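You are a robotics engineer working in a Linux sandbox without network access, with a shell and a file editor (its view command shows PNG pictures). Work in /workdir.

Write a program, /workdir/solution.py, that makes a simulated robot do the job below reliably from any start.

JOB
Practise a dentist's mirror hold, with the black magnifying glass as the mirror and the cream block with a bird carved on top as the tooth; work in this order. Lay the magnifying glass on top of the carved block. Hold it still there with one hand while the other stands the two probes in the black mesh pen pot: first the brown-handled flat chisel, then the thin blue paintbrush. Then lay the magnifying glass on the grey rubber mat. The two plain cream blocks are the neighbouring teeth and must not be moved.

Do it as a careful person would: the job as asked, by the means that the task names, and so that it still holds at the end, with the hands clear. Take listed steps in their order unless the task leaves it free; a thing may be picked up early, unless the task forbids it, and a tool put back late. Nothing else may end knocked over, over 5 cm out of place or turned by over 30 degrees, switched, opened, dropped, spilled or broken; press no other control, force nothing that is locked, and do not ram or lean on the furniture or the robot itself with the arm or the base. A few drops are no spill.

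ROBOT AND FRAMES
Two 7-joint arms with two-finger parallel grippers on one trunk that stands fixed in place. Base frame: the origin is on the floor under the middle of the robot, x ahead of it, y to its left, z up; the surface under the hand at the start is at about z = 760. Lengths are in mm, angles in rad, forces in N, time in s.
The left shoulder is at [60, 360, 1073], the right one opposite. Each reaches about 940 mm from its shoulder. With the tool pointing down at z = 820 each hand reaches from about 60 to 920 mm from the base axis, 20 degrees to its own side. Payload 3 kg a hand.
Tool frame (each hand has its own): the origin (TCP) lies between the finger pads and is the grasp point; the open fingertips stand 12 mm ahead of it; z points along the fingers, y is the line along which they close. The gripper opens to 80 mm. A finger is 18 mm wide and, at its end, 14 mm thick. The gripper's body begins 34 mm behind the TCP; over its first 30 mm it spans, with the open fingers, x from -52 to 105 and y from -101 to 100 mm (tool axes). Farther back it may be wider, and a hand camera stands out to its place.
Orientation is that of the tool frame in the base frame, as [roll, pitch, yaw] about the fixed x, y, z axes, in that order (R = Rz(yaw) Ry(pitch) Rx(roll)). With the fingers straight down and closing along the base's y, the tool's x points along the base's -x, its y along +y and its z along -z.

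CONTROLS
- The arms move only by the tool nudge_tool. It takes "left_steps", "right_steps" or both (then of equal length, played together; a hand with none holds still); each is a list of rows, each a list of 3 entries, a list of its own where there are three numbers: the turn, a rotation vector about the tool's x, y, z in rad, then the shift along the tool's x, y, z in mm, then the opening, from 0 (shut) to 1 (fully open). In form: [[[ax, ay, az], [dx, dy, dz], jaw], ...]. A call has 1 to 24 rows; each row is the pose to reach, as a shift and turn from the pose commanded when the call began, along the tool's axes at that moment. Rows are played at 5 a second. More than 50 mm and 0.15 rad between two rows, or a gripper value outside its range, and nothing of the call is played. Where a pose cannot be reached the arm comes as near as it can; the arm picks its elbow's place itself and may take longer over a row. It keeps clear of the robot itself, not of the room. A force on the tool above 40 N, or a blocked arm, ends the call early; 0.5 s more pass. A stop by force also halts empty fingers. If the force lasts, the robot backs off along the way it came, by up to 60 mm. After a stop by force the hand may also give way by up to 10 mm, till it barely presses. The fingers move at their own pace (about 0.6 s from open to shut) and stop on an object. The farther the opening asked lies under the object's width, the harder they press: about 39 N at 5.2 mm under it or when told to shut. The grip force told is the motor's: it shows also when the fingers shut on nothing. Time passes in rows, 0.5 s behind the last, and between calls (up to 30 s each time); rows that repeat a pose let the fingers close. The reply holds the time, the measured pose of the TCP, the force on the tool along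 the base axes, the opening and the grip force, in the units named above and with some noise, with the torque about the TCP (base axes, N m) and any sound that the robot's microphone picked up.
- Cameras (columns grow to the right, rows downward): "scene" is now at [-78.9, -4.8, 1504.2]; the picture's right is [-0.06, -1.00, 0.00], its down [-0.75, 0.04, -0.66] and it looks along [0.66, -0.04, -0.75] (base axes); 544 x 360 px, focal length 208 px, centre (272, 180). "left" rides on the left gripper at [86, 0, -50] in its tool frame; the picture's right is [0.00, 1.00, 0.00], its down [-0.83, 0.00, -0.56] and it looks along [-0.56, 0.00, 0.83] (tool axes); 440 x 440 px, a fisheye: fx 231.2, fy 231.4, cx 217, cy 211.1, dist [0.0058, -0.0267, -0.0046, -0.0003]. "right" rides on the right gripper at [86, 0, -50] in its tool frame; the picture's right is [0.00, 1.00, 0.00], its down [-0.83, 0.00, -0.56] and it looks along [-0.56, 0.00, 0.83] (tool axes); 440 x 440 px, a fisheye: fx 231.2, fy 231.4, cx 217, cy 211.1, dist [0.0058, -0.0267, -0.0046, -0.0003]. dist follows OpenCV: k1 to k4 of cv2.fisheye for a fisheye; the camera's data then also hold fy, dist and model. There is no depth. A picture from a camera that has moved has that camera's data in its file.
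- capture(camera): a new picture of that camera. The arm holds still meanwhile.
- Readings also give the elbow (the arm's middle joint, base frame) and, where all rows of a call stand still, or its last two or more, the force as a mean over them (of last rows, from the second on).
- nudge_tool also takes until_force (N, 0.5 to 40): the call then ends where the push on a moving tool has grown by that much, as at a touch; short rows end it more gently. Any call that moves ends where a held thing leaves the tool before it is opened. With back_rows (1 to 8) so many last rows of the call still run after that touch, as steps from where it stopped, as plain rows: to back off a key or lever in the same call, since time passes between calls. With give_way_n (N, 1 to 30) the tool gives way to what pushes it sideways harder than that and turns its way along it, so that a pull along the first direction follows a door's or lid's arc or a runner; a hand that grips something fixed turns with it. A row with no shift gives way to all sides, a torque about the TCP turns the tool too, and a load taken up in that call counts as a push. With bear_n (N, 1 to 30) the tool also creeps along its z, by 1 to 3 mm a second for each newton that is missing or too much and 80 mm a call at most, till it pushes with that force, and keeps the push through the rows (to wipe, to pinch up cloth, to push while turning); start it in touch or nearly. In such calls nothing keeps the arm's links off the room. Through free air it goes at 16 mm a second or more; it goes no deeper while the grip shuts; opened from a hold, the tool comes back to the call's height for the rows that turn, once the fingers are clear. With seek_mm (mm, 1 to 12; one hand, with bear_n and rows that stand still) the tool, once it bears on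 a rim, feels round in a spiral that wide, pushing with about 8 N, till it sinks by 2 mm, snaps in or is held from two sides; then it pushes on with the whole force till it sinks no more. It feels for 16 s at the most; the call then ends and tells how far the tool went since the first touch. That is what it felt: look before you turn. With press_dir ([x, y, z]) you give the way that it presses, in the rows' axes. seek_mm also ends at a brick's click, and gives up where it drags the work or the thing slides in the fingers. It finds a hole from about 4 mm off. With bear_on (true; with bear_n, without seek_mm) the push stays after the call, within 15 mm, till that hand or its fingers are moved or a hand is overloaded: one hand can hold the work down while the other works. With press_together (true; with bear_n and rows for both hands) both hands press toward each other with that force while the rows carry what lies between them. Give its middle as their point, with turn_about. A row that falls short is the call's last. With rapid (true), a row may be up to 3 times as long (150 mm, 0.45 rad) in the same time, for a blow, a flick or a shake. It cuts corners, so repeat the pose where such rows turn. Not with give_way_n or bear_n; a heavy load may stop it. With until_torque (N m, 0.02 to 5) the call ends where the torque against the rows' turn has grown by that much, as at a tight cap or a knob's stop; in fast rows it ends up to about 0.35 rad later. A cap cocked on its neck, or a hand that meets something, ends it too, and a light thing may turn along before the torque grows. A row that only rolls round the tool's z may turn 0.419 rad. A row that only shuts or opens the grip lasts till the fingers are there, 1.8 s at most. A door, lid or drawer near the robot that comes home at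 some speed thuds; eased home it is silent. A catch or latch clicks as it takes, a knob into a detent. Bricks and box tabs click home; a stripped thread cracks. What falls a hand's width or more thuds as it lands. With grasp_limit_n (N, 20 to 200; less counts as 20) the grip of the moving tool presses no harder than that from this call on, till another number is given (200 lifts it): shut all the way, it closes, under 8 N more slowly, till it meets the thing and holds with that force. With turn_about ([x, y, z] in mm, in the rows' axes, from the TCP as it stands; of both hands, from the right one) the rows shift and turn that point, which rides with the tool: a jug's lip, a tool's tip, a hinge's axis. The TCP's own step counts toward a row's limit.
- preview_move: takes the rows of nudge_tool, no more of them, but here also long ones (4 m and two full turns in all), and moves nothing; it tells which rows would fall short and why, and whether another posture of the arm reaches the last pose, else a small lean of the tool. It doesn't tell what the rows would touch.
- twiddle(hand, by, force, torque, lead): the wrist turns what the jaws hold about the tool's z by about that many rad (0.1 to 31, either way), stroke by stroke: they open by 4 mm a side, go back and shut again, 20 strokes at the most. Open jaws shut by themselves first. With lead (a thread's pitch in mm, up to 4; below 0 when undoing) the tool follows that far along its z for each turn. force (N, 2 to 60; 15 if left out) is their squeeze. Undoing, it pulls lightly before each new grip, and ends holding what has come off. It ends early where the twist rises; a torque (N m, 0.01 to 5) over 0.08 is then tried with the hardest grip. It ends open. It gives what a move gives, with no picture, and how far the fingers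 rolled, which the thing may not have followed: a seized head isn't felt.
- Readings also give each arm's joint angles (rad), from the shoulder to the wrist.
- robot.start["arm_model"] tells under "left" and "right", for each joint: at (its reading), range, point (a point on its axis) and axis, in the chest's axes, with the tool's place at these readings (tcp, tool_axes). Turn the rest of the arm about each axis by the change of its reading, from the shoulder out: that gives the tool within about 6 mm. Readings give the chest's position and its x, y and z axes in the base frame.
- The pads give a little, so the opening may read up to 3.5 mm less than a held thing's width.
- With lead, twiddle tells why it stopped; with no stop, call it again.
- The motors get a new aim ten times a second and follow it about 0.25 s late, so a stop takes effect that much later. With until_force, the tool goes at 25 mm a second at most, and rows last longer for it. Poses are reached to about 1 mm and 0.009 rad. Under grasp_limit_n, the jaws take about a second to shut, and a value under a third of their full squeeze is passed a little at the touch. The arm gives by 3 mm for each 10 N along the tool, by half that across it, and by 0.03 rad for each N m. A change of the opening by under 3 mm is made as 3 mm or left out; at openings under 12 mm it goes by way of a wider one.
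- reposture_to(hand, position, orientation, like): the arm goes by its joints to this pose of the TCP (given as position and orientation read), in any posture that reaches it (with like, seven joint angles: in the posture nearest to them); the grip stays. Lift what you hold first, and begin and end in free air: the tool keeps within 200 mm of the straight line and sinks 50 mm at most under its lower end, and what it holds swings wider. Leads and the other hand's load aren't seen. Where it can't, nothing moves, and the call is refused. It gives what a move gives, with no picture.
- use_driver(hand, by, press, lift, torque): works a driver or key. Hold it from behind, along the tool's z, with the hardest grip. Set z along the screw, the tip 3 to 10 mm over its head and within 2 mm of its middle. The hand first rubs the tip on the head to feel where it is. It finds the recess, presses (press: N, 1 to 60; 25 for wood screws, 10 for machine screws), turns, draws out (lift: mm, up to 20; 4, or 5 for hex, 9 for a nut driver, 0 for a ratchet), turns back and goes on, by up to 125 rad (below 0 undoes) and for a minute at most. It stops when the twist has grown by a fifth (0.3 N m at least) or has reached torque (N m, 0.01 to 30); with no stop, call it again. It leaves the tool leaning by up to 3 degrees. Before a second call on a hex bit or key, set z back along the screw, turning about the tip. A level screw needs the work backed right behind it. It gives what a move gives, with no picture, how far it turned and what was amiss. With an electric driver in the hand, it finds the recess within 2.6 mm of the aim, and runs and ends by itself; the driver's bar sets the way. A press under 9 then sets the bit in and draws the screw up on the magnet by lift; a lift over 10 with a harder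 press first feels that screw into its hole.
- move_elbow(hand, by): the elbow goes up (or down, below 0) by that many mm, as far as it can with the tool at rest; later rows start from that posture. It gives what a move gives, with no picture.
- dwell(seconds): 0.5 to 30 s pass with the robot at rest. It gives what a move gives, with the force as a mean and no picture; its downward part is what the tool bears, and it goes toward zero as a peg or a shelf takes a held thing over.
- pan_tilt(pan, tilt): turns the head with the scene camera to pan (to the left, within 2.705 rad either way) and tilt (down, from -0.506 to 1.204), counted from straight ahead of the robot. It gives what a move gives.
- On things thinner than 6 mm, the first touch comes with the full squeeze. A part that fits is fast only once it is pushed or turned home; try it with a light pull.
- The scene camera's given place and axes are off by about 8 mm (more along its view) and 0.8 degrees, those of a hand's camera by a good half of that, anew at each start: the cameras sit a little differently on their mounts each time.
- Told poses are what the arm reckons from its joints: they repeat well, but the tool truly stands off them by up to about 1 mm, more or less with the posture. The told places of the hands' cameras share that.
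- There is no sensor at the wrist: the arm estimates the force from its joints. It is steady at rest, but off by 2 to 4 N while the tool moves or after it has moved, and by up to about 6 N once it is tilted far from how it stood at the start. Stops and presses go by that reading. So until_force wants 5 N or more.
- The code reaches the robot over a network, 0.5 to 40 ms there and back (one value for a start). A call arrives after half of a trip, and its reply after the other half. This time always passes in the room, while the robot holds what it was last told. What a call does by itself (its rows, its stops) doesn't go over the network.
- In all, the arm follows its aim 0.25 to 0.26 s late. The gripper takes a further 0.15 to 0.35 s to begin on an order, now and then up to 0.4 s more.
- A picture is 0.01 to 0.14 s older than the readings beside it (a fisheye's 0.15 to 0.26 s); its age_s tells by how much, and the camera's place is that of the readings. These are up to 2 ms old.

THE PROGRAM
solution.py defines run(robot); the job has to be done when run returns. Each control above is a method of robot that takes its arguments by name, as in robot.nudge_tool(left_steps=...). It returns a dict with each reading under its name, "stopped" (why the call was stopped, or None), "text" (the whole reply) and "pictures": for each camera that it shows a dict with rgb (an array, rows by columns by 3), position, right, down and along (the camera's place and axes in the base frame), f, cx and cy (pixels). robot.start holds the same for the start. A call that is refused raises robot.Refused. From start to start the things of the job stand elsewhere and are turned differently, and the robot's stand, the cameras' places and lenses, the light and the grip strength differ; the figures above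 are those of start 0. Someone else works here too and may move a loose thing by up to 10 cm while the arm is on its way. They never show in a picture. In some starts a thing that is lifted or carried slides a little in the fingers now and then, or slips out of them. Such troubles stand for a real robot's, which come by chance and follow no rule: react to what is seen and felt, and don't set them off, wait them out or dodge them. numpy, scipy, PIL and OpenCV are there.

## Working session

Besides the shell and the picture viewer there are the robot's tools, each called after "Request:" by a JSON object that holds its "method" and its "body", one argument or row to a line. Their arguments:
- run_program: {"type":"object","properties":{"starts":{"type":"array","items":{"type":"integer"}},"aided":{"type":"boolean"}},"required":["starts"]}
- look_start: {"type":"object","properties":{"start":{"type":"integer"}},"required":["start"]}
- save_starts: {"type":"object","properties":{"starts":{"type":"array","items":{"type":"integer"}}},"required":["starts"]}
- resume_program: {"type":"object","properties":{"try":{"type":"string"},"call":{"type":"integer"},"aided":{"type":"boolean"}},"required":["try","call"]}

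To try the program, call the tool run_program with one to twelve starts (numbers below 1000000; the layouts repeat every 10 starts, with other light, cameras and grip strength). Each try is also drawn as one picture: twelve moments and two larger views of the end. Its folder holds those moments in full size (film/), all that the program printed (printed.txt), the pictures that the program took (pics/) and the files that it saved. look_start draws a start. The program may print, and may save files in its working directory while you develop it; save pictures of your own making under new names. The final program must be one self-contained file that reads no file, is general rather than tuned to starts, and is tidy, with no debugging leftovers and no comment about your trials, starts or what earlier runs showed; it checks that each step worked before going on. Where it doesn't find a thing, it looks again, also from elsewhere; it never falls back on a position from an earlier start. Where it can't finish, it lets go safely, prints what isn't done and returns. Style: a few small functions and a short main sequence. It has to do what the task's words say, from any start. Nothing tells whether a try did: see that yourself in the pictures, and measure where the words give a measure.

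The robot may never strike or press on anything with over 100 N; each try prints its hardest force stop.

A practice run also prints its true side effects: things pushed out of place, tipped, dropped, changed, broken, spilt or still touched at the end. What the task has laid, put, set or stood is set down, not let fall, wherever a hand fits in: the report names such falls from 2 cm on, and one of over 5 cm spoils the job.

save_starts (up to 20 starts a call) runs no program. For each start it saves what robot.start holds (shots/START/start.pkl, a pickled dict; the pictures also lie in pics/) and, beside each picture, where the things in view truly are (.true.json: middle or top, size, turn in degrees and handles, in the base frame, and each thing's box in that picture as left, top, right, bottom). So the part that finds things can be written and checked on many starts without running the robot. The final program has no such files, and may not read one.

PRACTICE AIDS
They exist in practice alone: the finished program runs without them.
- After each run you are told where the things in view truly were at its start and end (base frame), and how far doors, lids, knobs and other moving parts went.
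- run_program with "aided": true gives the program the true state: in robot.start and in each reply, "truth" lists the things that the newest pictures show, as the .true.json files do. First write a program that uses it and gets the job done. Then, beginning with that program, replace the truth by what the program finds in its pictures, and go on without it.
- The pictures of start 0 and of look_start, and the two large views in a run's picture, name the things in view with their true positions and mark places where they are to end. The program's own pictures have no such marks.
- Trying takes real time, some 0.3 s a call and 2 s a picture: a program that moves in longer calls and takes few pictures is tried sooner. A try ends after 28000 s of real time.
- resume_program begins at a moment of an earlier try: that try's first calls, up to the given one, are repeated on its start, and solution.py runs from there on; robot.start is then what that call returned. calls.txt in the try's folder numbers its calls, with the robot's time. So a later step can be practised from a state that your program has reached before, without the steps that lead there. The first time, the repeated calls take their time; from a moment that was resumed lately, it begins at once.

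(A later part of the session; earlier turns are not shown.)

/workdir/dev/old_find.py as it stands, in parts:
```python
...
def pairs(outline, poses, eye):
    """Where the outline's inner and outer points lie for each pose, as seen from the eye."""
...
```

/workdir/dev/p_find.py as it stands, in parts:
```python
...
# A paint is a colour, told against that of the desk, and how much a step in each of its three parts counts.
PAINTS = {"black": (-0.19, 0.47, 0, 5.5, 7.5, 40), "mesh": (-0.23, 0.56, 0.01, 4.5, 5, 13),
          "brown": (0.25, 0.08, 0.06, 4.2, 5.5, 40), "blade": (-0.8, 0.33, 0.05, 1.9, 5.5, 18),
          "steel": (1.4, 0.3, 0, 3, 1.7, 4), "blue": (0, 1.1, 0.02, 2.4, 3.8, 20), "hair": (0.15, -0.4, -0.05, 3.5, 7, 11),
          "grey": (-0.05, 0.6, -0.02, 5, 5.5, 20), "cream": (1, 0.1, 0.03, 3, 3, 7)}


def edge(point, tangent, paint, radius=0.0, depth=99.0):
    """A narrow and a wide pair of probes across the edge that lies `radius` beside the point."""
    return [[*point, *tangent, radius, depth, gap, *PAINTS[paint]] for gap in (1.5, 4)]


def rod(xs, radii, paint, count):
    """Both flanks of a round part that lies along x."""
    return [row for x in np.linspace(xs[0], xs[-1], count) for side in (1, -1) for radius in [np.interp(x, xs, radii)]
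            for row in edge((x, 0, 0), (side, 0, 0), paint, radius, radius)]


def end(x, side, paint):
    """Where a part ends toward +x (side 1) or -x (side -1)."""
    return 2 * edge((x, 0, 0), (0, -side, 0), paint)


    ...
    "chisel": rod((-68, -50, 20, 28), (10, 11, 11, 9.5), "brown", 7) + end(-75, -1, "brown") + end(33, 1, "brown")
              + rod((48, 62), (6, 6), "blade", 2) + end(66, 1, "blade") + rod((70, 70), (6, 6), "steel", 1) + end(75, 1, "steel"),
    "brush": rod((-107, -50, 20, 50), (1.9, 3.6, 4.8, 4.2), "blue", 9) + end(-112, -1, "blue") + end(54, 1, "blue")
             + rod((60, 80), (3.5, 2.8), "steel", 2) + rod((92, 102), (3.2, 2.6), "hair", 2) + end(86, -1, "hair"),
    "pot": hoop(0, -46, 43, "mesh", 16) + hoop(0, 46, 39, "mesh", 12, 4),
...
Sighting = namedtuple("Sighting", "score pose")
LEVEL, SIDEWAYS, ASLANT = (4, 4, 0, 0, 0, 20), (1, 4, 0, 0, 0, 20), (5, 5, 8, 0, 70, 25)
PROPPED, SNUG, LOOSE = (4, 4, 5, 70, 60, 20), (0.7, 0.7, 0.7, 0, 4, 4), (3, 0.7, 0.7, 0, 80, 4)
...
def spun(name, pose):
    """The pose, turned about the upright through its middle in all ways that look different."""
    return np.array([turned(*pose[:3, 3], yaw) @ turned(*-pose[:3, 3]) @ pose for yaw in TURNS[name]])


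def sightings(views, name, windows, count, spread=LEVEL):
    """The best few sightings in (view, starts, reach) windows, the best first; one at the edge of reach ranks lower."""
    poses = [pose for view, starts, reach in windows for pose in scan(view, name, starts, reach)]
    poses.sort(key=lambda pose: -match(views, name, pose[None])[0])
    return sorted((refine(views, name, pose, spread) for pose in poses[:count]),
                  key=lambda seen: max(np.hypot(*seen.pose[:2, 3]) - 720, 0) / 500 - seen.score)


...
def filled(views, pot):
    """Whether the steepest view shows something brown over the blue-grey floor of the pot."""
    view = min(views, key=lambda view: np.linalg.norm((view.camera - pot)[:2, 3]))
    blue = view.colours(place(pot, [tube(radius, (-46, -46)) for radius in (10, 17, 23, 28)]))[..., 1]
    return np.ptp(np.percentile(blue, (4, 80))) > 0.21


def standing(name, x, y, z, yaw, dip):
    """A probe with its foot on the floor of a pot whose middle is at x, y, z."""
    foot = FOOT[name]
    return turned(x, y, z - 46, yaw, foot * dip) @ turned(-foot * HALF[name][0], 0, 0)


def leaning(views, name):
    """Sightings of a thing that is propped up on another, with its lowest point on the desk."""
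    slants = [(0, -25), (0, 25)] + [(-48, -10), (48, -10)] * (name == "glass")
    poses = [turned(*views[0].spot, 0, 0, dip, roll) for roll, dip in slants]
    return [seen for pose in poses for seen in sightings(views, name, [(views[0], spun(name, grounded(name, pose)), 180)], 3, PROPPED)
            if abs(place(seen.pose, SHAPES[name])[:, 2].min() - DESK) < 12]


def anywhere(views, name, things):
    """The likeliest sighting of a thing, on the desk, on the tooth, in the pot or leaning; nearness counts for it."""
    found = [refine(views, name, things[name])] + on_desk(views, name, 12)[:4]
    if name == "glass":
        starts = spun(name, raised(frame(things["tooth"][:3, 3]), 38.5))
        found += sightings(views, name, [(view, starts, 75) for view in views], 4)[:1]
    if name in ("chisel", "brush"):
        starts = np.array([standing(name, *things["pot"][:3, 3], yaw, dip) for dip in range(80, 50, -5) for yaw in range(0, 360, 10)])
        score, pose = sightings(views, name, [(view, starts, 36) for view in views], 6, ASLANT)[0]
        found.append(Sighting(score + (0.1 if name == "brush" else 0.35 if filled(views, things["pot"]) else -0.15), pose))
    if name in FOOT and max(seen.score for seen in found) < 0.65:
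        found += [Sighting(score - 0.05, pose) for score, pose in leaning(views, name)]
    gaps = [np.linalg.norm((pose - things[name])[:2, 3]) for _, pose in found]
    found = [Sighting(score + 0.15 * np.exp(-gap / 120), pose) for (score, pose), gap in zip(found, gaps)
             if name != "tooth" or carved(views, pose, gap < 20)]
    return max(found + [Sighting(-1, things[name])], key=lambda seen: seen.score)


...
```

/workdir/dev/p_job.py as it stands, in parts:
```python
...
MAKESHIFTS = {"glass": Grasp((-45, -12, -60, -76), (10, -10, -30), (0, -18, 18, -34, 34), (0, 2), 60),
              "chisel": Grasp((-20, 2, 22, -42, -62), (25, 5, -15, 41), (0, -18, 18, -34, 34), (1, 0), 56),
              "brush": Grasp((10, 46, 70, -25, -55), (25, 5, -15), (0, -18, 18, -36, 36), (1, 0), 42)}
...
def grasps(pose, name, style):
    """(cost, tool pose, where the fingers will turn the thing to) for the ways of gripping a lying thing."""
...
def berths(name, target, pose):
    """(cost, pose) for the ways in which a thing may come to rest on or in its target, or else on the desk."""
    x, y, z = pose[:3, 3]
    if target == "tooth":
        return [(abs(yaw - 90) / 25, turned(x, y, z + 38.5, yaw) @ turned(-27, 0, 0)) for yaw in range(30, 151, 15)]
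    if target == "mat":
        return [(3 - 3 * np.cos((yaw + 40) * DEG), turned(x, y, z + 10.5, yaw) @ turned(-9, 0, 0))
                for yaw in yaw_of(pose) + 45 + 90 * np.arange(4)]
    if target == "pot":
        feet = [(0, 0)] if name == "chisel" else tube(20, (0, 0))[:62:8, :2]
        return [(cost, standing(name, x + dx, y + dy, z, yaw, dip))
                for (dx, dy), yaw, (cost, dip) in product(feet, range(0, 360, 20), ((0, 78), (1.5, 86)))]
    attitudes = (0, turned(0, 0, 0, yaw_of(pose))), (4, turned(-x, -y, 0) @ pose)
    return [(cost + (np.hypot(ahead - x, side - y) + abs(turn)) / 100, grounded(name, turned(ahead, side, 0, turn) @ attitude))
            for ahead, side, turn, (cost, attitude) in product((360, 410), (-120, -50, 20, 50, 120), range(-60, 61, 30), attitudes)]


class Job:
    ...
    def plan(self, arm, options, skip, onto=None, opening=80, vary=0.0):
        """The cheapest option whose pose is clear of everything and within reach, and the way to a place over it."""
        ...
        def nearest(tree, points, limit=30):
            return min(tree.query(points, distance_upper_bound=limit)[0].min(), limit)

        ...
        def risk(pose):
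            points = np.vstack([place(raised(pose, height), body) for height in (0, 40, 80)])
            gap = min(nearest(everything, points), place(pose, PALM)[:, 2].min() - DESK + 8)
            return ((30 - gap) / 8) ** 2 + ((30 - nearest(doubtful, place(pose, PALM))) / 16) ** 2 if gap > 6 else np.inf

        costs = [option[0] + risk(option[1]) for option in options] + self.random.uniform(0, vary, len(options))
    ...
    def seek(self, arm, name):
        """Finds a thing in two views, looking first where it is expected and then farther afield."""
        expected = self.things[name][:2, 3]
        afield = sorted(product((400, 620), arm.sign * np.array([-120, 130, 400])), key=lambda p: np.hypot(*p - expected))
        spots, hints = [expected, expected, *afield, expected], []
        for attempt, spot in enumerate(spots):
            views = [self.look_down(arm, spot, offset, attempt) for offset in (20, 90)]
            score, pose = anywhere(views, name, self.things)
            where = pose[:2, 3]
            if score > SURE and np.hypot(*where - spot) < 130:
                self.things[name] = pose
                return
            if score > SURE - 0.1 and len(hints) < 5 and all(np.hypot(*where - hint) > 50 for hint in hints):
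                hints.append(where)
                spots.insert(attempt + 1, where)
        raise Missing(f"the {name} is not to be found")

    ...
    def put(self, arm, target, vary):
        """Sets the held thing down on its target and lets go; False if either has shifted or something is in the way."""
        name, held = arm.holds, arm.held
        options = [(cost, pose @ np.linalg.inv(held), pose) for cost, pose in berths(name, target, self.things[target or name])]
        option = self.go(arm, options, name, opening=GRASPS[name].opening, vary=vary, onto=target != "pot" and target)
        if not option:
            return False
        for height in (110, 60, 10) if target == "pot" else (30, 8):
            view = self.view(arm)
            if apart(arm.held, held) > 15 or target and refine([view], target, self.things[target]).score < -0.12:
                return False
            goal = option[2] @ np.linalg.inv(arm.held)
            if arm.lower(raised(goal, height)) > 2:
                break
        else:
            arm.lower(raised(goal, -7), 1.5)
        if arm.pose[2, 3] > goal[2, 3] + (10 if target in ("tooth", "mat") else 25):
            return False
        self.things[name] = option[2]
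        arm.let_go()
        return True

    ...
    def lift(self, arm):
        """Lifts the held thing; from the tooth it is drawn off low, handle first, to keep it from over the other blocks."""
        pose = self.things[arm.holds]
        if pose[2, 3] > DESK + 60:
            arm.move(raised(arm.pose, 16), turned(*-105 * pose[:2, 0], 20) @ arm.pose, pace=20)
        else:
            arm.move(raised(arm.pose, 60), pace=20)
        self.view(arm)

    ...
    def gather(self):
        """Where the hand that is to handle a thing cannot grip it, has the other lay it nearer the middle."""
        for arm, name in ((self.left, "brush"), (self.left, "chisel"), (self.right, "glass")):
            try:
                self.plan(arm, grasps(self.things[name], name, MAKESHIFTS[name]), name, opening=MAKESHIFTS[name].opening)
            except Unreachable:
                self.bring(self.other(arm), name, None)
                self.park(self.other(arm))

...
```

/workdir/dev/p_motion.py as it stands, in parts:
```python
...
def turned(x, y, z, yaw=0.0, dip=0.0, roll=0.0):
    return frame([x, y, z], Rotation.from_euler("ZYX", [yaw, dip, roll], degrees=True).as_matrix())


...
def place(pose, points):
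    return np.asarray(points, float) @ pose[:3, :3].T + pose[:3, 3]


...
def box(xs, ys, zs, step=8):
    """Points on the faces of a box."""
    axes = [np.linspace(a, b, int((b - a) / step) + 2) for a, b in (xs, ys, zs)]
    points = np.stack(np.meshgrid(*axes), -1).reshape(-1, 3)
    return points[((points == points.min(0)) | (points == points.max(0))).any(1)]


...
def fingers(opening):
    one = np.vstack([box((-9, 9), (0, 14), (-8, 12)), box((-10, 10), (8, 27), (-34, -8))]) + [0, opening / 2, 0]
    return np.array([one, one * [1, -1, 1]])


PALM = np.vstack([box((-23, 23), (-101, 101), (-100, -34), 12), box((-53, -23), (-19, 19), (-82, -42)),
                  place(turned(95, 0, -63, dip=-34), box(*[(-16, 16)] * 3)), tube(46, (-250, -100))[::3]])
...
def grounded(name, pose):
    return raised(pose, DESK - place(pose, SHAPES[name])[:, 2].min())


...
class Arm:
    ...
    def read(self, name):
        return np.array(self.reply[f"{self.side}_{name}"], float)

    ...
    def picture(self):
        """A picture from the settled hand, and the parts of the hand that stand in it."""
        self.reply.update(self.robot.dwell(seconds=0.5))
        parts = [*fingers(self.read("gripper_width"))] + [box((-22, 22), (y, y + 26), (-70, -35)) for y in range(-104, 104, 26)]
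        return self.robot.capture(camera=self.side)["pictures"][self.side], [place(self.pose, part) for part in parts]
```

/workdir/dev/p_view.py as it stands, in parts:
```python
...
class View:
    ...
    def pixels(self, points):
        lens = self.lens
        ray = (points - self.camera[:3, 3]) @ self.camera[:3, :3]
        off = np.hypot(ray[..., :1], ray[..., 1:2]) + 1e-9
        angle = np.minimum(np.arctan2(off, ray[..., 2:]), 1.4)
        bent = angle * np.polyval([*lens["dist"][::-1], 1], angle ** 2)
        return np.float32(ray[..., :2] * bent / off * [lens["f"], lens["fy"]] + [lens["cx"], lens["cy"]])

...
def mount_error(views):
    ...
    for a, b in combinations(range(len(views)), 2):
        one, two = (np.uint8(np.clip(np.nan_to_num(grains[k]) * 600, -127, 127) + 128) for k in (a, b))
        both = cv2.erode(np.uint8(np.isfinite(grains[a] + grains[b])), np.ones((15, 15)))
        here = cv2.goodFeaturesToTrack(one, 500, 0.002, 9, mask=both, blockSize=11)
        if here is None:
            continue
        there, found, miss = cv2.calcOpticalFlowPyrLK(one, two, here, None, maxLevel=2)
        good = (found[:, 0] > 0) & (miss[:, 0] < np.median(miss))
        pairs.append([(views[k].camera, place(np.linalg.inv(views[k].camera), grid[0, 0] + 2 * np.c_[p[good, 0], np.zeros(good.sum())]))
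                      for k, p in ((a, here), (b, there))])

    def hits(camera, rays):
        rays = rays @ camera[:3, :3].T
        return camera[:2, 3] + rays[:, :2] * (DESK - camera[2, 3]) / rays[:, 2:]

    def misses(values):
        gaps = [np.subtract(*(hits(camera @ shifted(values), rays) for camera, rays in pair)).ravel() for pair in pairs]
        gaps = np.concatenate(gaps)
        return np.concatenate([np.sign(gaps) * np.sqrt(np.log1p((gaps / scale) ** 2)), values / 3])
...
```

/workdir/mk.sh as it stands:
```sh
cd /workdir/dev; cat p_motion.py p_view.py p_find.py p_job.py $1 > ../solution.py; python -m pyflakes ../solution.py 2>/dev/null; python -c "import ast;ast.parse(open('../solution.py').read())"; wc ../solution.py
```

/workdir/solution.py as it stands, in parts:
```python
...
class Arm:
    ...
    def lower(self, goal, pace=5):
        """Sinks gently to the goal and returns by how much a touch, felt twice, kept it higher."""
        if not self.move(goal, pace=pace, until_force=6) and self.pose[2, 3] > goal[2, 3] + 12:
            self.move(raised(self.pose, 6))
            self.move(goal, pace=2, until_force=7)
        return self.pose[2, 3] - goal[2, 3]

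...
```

View /workdir/runs/020_start37/film.png

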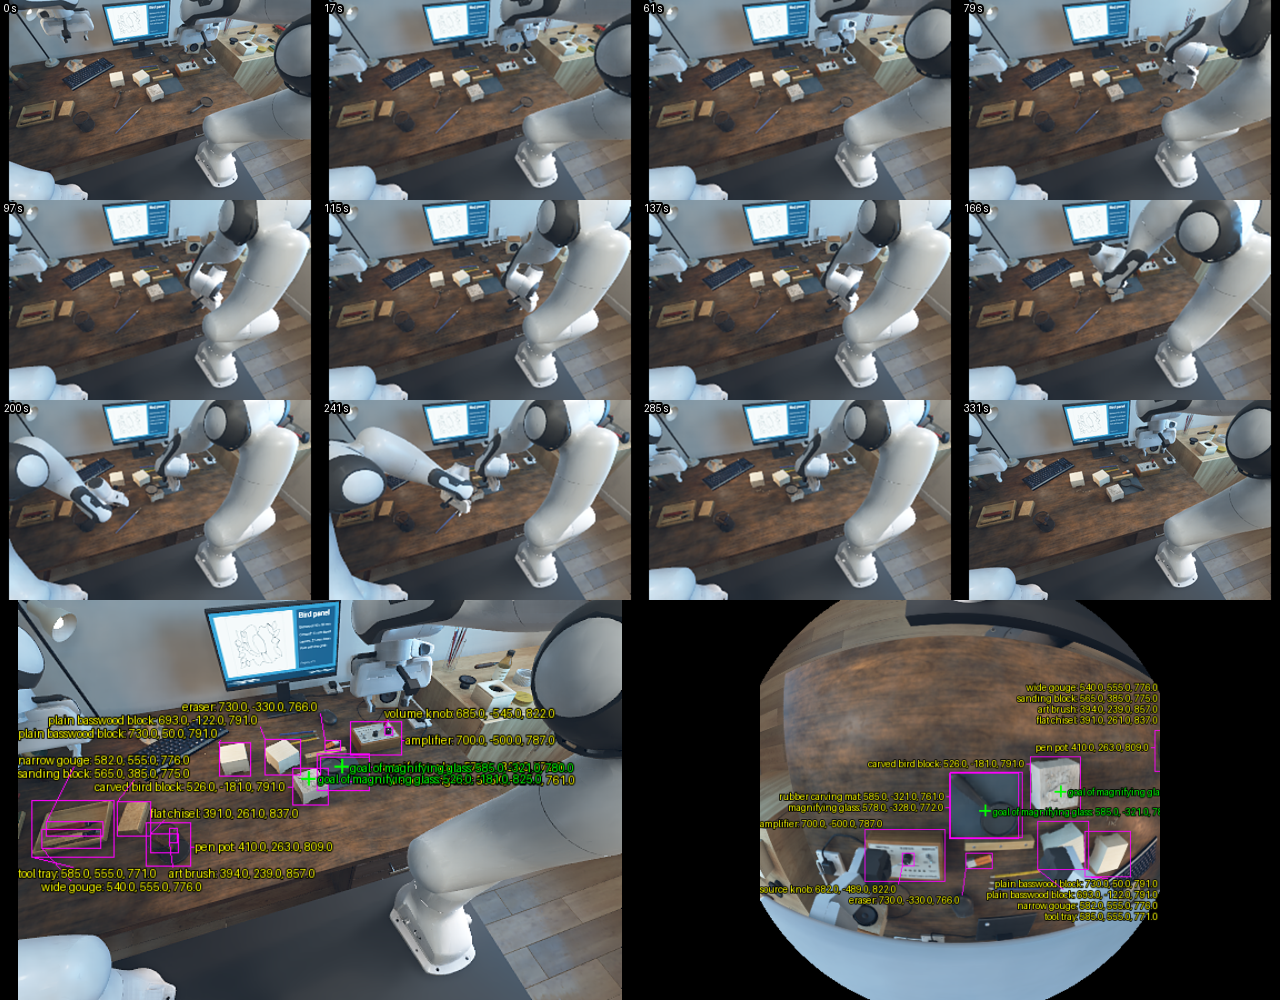

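```bash
cd /workdir && python - <<'EOF'
def sub(p,pairs):
    s=open(p).read()
    for a,b in pairs:
        assert s.count(a)==1,(p,a)
        s=s.replace(a,b)
    open(p,'w').write(s)
sub('dev/p_motion.py',[
('''        parts = [*fingers(self.read("gripper_width"))] + [box((-22, 22), (y, y + 26), (-70, -35)) for y in range(-104, 104, 26)]
''','''        parts = [box((-22, 22), (y, y + 26), (-70, -35)) for y in range(-104, 104, 26)]
        parts += list(fingers(self.read("gripper_width")))
''')])
sub('dev/p_view.py',[
('''        pairs.append([(views[k].camera, place(np.linalg.inv(views[k].camera), grid[0, 0] + 2 * np.c_[p[good, 0], np.zeros(good.sum())]))
                      for k, p in ((a, here), (b, there))])
''','''        marks = [grid[0, 0] + 2 * np.c_[pixels[good, 0], np.zeros(good.sum())] for pixels in (here, there)]
        cameras = views[a].camera, views[b].camera
        pairs.append([(camera, place(np.linalg.inv(camera), points)) for camera, points in zip(cameras, marks)])
''')])
sub('dev/p_find.py',[
('''PAINTS = {"black": (-0.19, 0.47, 0, 5.5, 7.5, 40), "mesh": (-0.23, 0.56, 0.01, 4.5, 5, 13),
          "brown": (0.25, 0.08, 0.06, 4.2, 5.5, 40), "blade": (-0.8, 0.33, 0.05, 1.9, 5.5, 18),
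          "steel": (1.4, 0.3, 0, 3, 1.7, 4), "blue": (0, 1.1, 0.02, 2.4, 3.8, 20), "hair": (0.15, -0.4, -0.05, 3.5, 7, 11),
          "grey": (-0.05, 0.6, -0.02, 5, 5.5, 20), "cream": (1, 0.1, 0.03, 3, 3, 7)}
''','''PAINTS = {"black": (-0.19, 0.47, 0, 5.5, 7.5, 40),
          "mesh": (-0.23, 0.56, 0.01, 4.5, 5, 13),
          "brown": (0.25, 0.08, 0.06, 4.2, 5.5, 40),
          "blade": (-0.8, 0.33, 0.05, 1.9, 5.5, 18),
          "steel": (1.4, 0.3, 0, 3, 1.7, 4),
          "blue": (0, 1.1, 0.02, 2.4, 3.8, 20),
          "hair": (0.15, -0.4, -0.05, 3.5, 7, 11),
          "grey": (-0.05, 0.6, -0.02, 5, 5.5, 20),
          "cream": (1, 0.1, 0.03, 3, 3, 7)}
'''),
('''              + rod((48, 62), (6, 6), "blade", 2) + end(66, 1, "blade") + rod((70, 70), (6, 6), "steel", 1) + end(75, 1, "steel"),
''','''              + rod((48, 62), (6, 6), "blade", 2) + end(66, 1, "blade")
              + rod((70, 70), (6, 6), "steel", 1) + end(75, 1, "steel"),
'''),
('''    poses = [turned(*views[0].spot, 0, 0, dip, roll) for roll, dip in slants]
    return [seen for pose in poses for seen in sightings(views, name, [(views[0], spun(name, grounded(name, pose)), 180)], 3, PROPPED)
''','''    poses = [grounded(name, turned(*views[0].spot, 0, 0, dip, roll)) for roll, dip in slants]
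    return [seen for pose in poses for seen in sightings(views, name, [(views[0], spun(name, pose), 180)], 3, PROPPED)
'''),
('''        starts = np.array([standing(name, *things["pot"][:3, 3], yaw, dip) for dip in range(80, 50, -5) for yaw in range(0, 360, 10)])
        score, pose = sightings(views, name, [(view, starts, 36) for view in views], 6, ASLANT)[0]
        found.append(Sighting(score + (0.1 if name == "brush" else 0.35 if filled(views, things["pot"]) else -0.15), pose))
''','''        starts = np.array([standing(name, *things["pot"][:3, 3], yaw, dip)
                           for dip in range(80, 50, -5) for yaw in range(0, 360, 10)])
        score, pose = sightings(views, name, [(view, starts, 36) for view in views], 6, ASLANT)[0]
        bonus = 0.1 if name == "brush" else 0.35 if filled(views, things["pot"]) else -0.15
        found.append(Sighting(score + bonus, pose))
''')])
sub('dev/p_job.py',[
('''    return [(cost + (np.hypot(ahead - x, side - y) + abs(turn)) / 100, grounded(name, turned(ahead, side, 0, turn) @ attitude))
            for ahead, side, turn, (cost, attitude) in product((360, 410), (-120, -50, 20, 50, 120), range(-60, 61, 30), attitudes)]
''','''    spots = product((360, 410), (-120, -50, 20, 50, 120), range(-60, 61, 30))
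    return [(cost + (np.hypot(ahead - x, side - y) + abs(turn)) / 100,
             grounded(name, turned(ahead, side, 0, turn) @ attitude))
            for (ahead, side, turn), (cost, attitude) in product(spots, attitudes)]
'''),
('''            return ((30 - gap) / 8) ** 2 + ((30 - nearest(doubtful, place(pose, PALM))) / 16) ** 2 if gap > 6 else np.inf
''','''            doubt = ((30 - nearest(doubtful, place(pose, PALM))) / 16) ** 2
            return ((30 - gap) / 8) ** 2 + doubt if gap > 6 else np.inf
'''),
('''        afield = sorted(product((400, 620), arm.sign * np.array([-120, 130, 400])), key=lambda p: np.hypot(*p - expected))
''','''        afield = sorted(product((400, 620), arm.sign * np.array([-120, 130, 400])),
                        key=lambda spot: np.hypot(*spot - expected))
'''),
('''        """Sets the held thing down on its target and lets go; False if either has shifted or something is in the way."""
        name, held = arm.holds, arm.held
        options = [(cost, pose @ np.linalg.inv(held), pose) for cost, pose in berths(name, target, self.things[target or name])]
''','''        """Sets the held thing on its target and lets go; False if either has shifted or something is in the way."""
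        name, held = arm.holds, arm.held
        options = [(cost, pose @ np.linalg.inv(held), pose)
                   for cost, pose in berths(name, target, self.things[target or name])]
'''),
('''        """Lifts the held thing; from the tooth it is drawn off low, handle first, to keep it from over the other blocks."""
''','''        """Lifts the held thing; from the tooth it is drawn off low, handle first, away from the other blocks."""
'''),
('''                self.plan(arm, grasps(self.things[name], name, MAKESHIFTS[name]), name, opening=MAKESHIFTS[name].opening)
''','''                style = MAKESHIFTS[name]
                self.plan(arm, grasps(self.things[name], name, style), name, opening=style.opening)
''')])
EOF
sh mk.sh; awk 'length>120{print FNR": "length}' solution.py; python -m pyflakes --version; python - <<'EOF'
import re
s=open('/workdir/solution.py').read()
names=set(re.findall(r'def (\w+)',s))|set(re.findall(r'\b([A-Z][A-Z_]{2,})\b',s))|set(re.findall(r'class (\w+)',s))
print([n for n in names if len(re.findall(r'\b'+n+r'\b',s))<2])
EOF
```

```text
  885  5687 44953 ../solution.py
['INTER_LINEAR', 'run', 'ZYX']
python3.13: No module named pyflakes
```

```bash
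cd /workdir && python - <<'EOF'
import symtable,builtins,ast
s=open('solution.py').read()
t=symtable.symtable(s,'s','exec')
top={x.get_name() for x in t.get_symbols() if x.is_assigned() or x.is_imported() or x.is_namespace()}
used=set()
def walk(t):
    for x in t.get_symbols():
        if x.is_referenced() and (x.is_global() or t.get_type()=='module'): used.add(x.get_name())
    if str(t.get_type()).lower().endswith('function'):
        kids=set()
        def frees(u):
            for c in u.get_children():
                kids.update(y.get_name() for y in c.get_symbols() if y.is_free()); frees(c)
        frees(t)
        un=[x.get_name() for x in t.get_symbols() if x.is_local() and not x.is_referenced() and x.get_name() not in kids and x.get_name() not in('_','self','.0')]
        if un: print('unused local',t.get_name(),un)
    for c in t.get_children(): walk(c)
walk(t)
print('undefined',[n for n in used if n not in top and not hasattr(builtins,n)])
print('unused',[n for n in top if n not in used])
EOF
grep -n "open(\|pickle\|truth\|dbg" solution.py
```

```text
unused local box ['step']
unused local tube ['radius', 'zs', 'x']
unused local bones ['chain']
unused local postures ['bearing']
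unused local move ['t']
unused local mount_error ['grid', 'good']
unused local desk_colour ['grid']
unused local edge ['point', 'tangent', 'paint', 'radius', 'depth']
unused local rod ['radii', 'paint']
unused local hoop ['x', 'z', 'radius', 'paint', 'wall']
unused local square ['half', 'z', 'paint']
unused local scan ['score']
unused local spun ['pose']
unused local carved ['pose']
unused local leaning ['views']
unused local anywhere ['starts']
unused local berths ['z']
unused local obstacles ['but']
unused local plan ['hover', 'risk']
undefined []
unused ['run']
```

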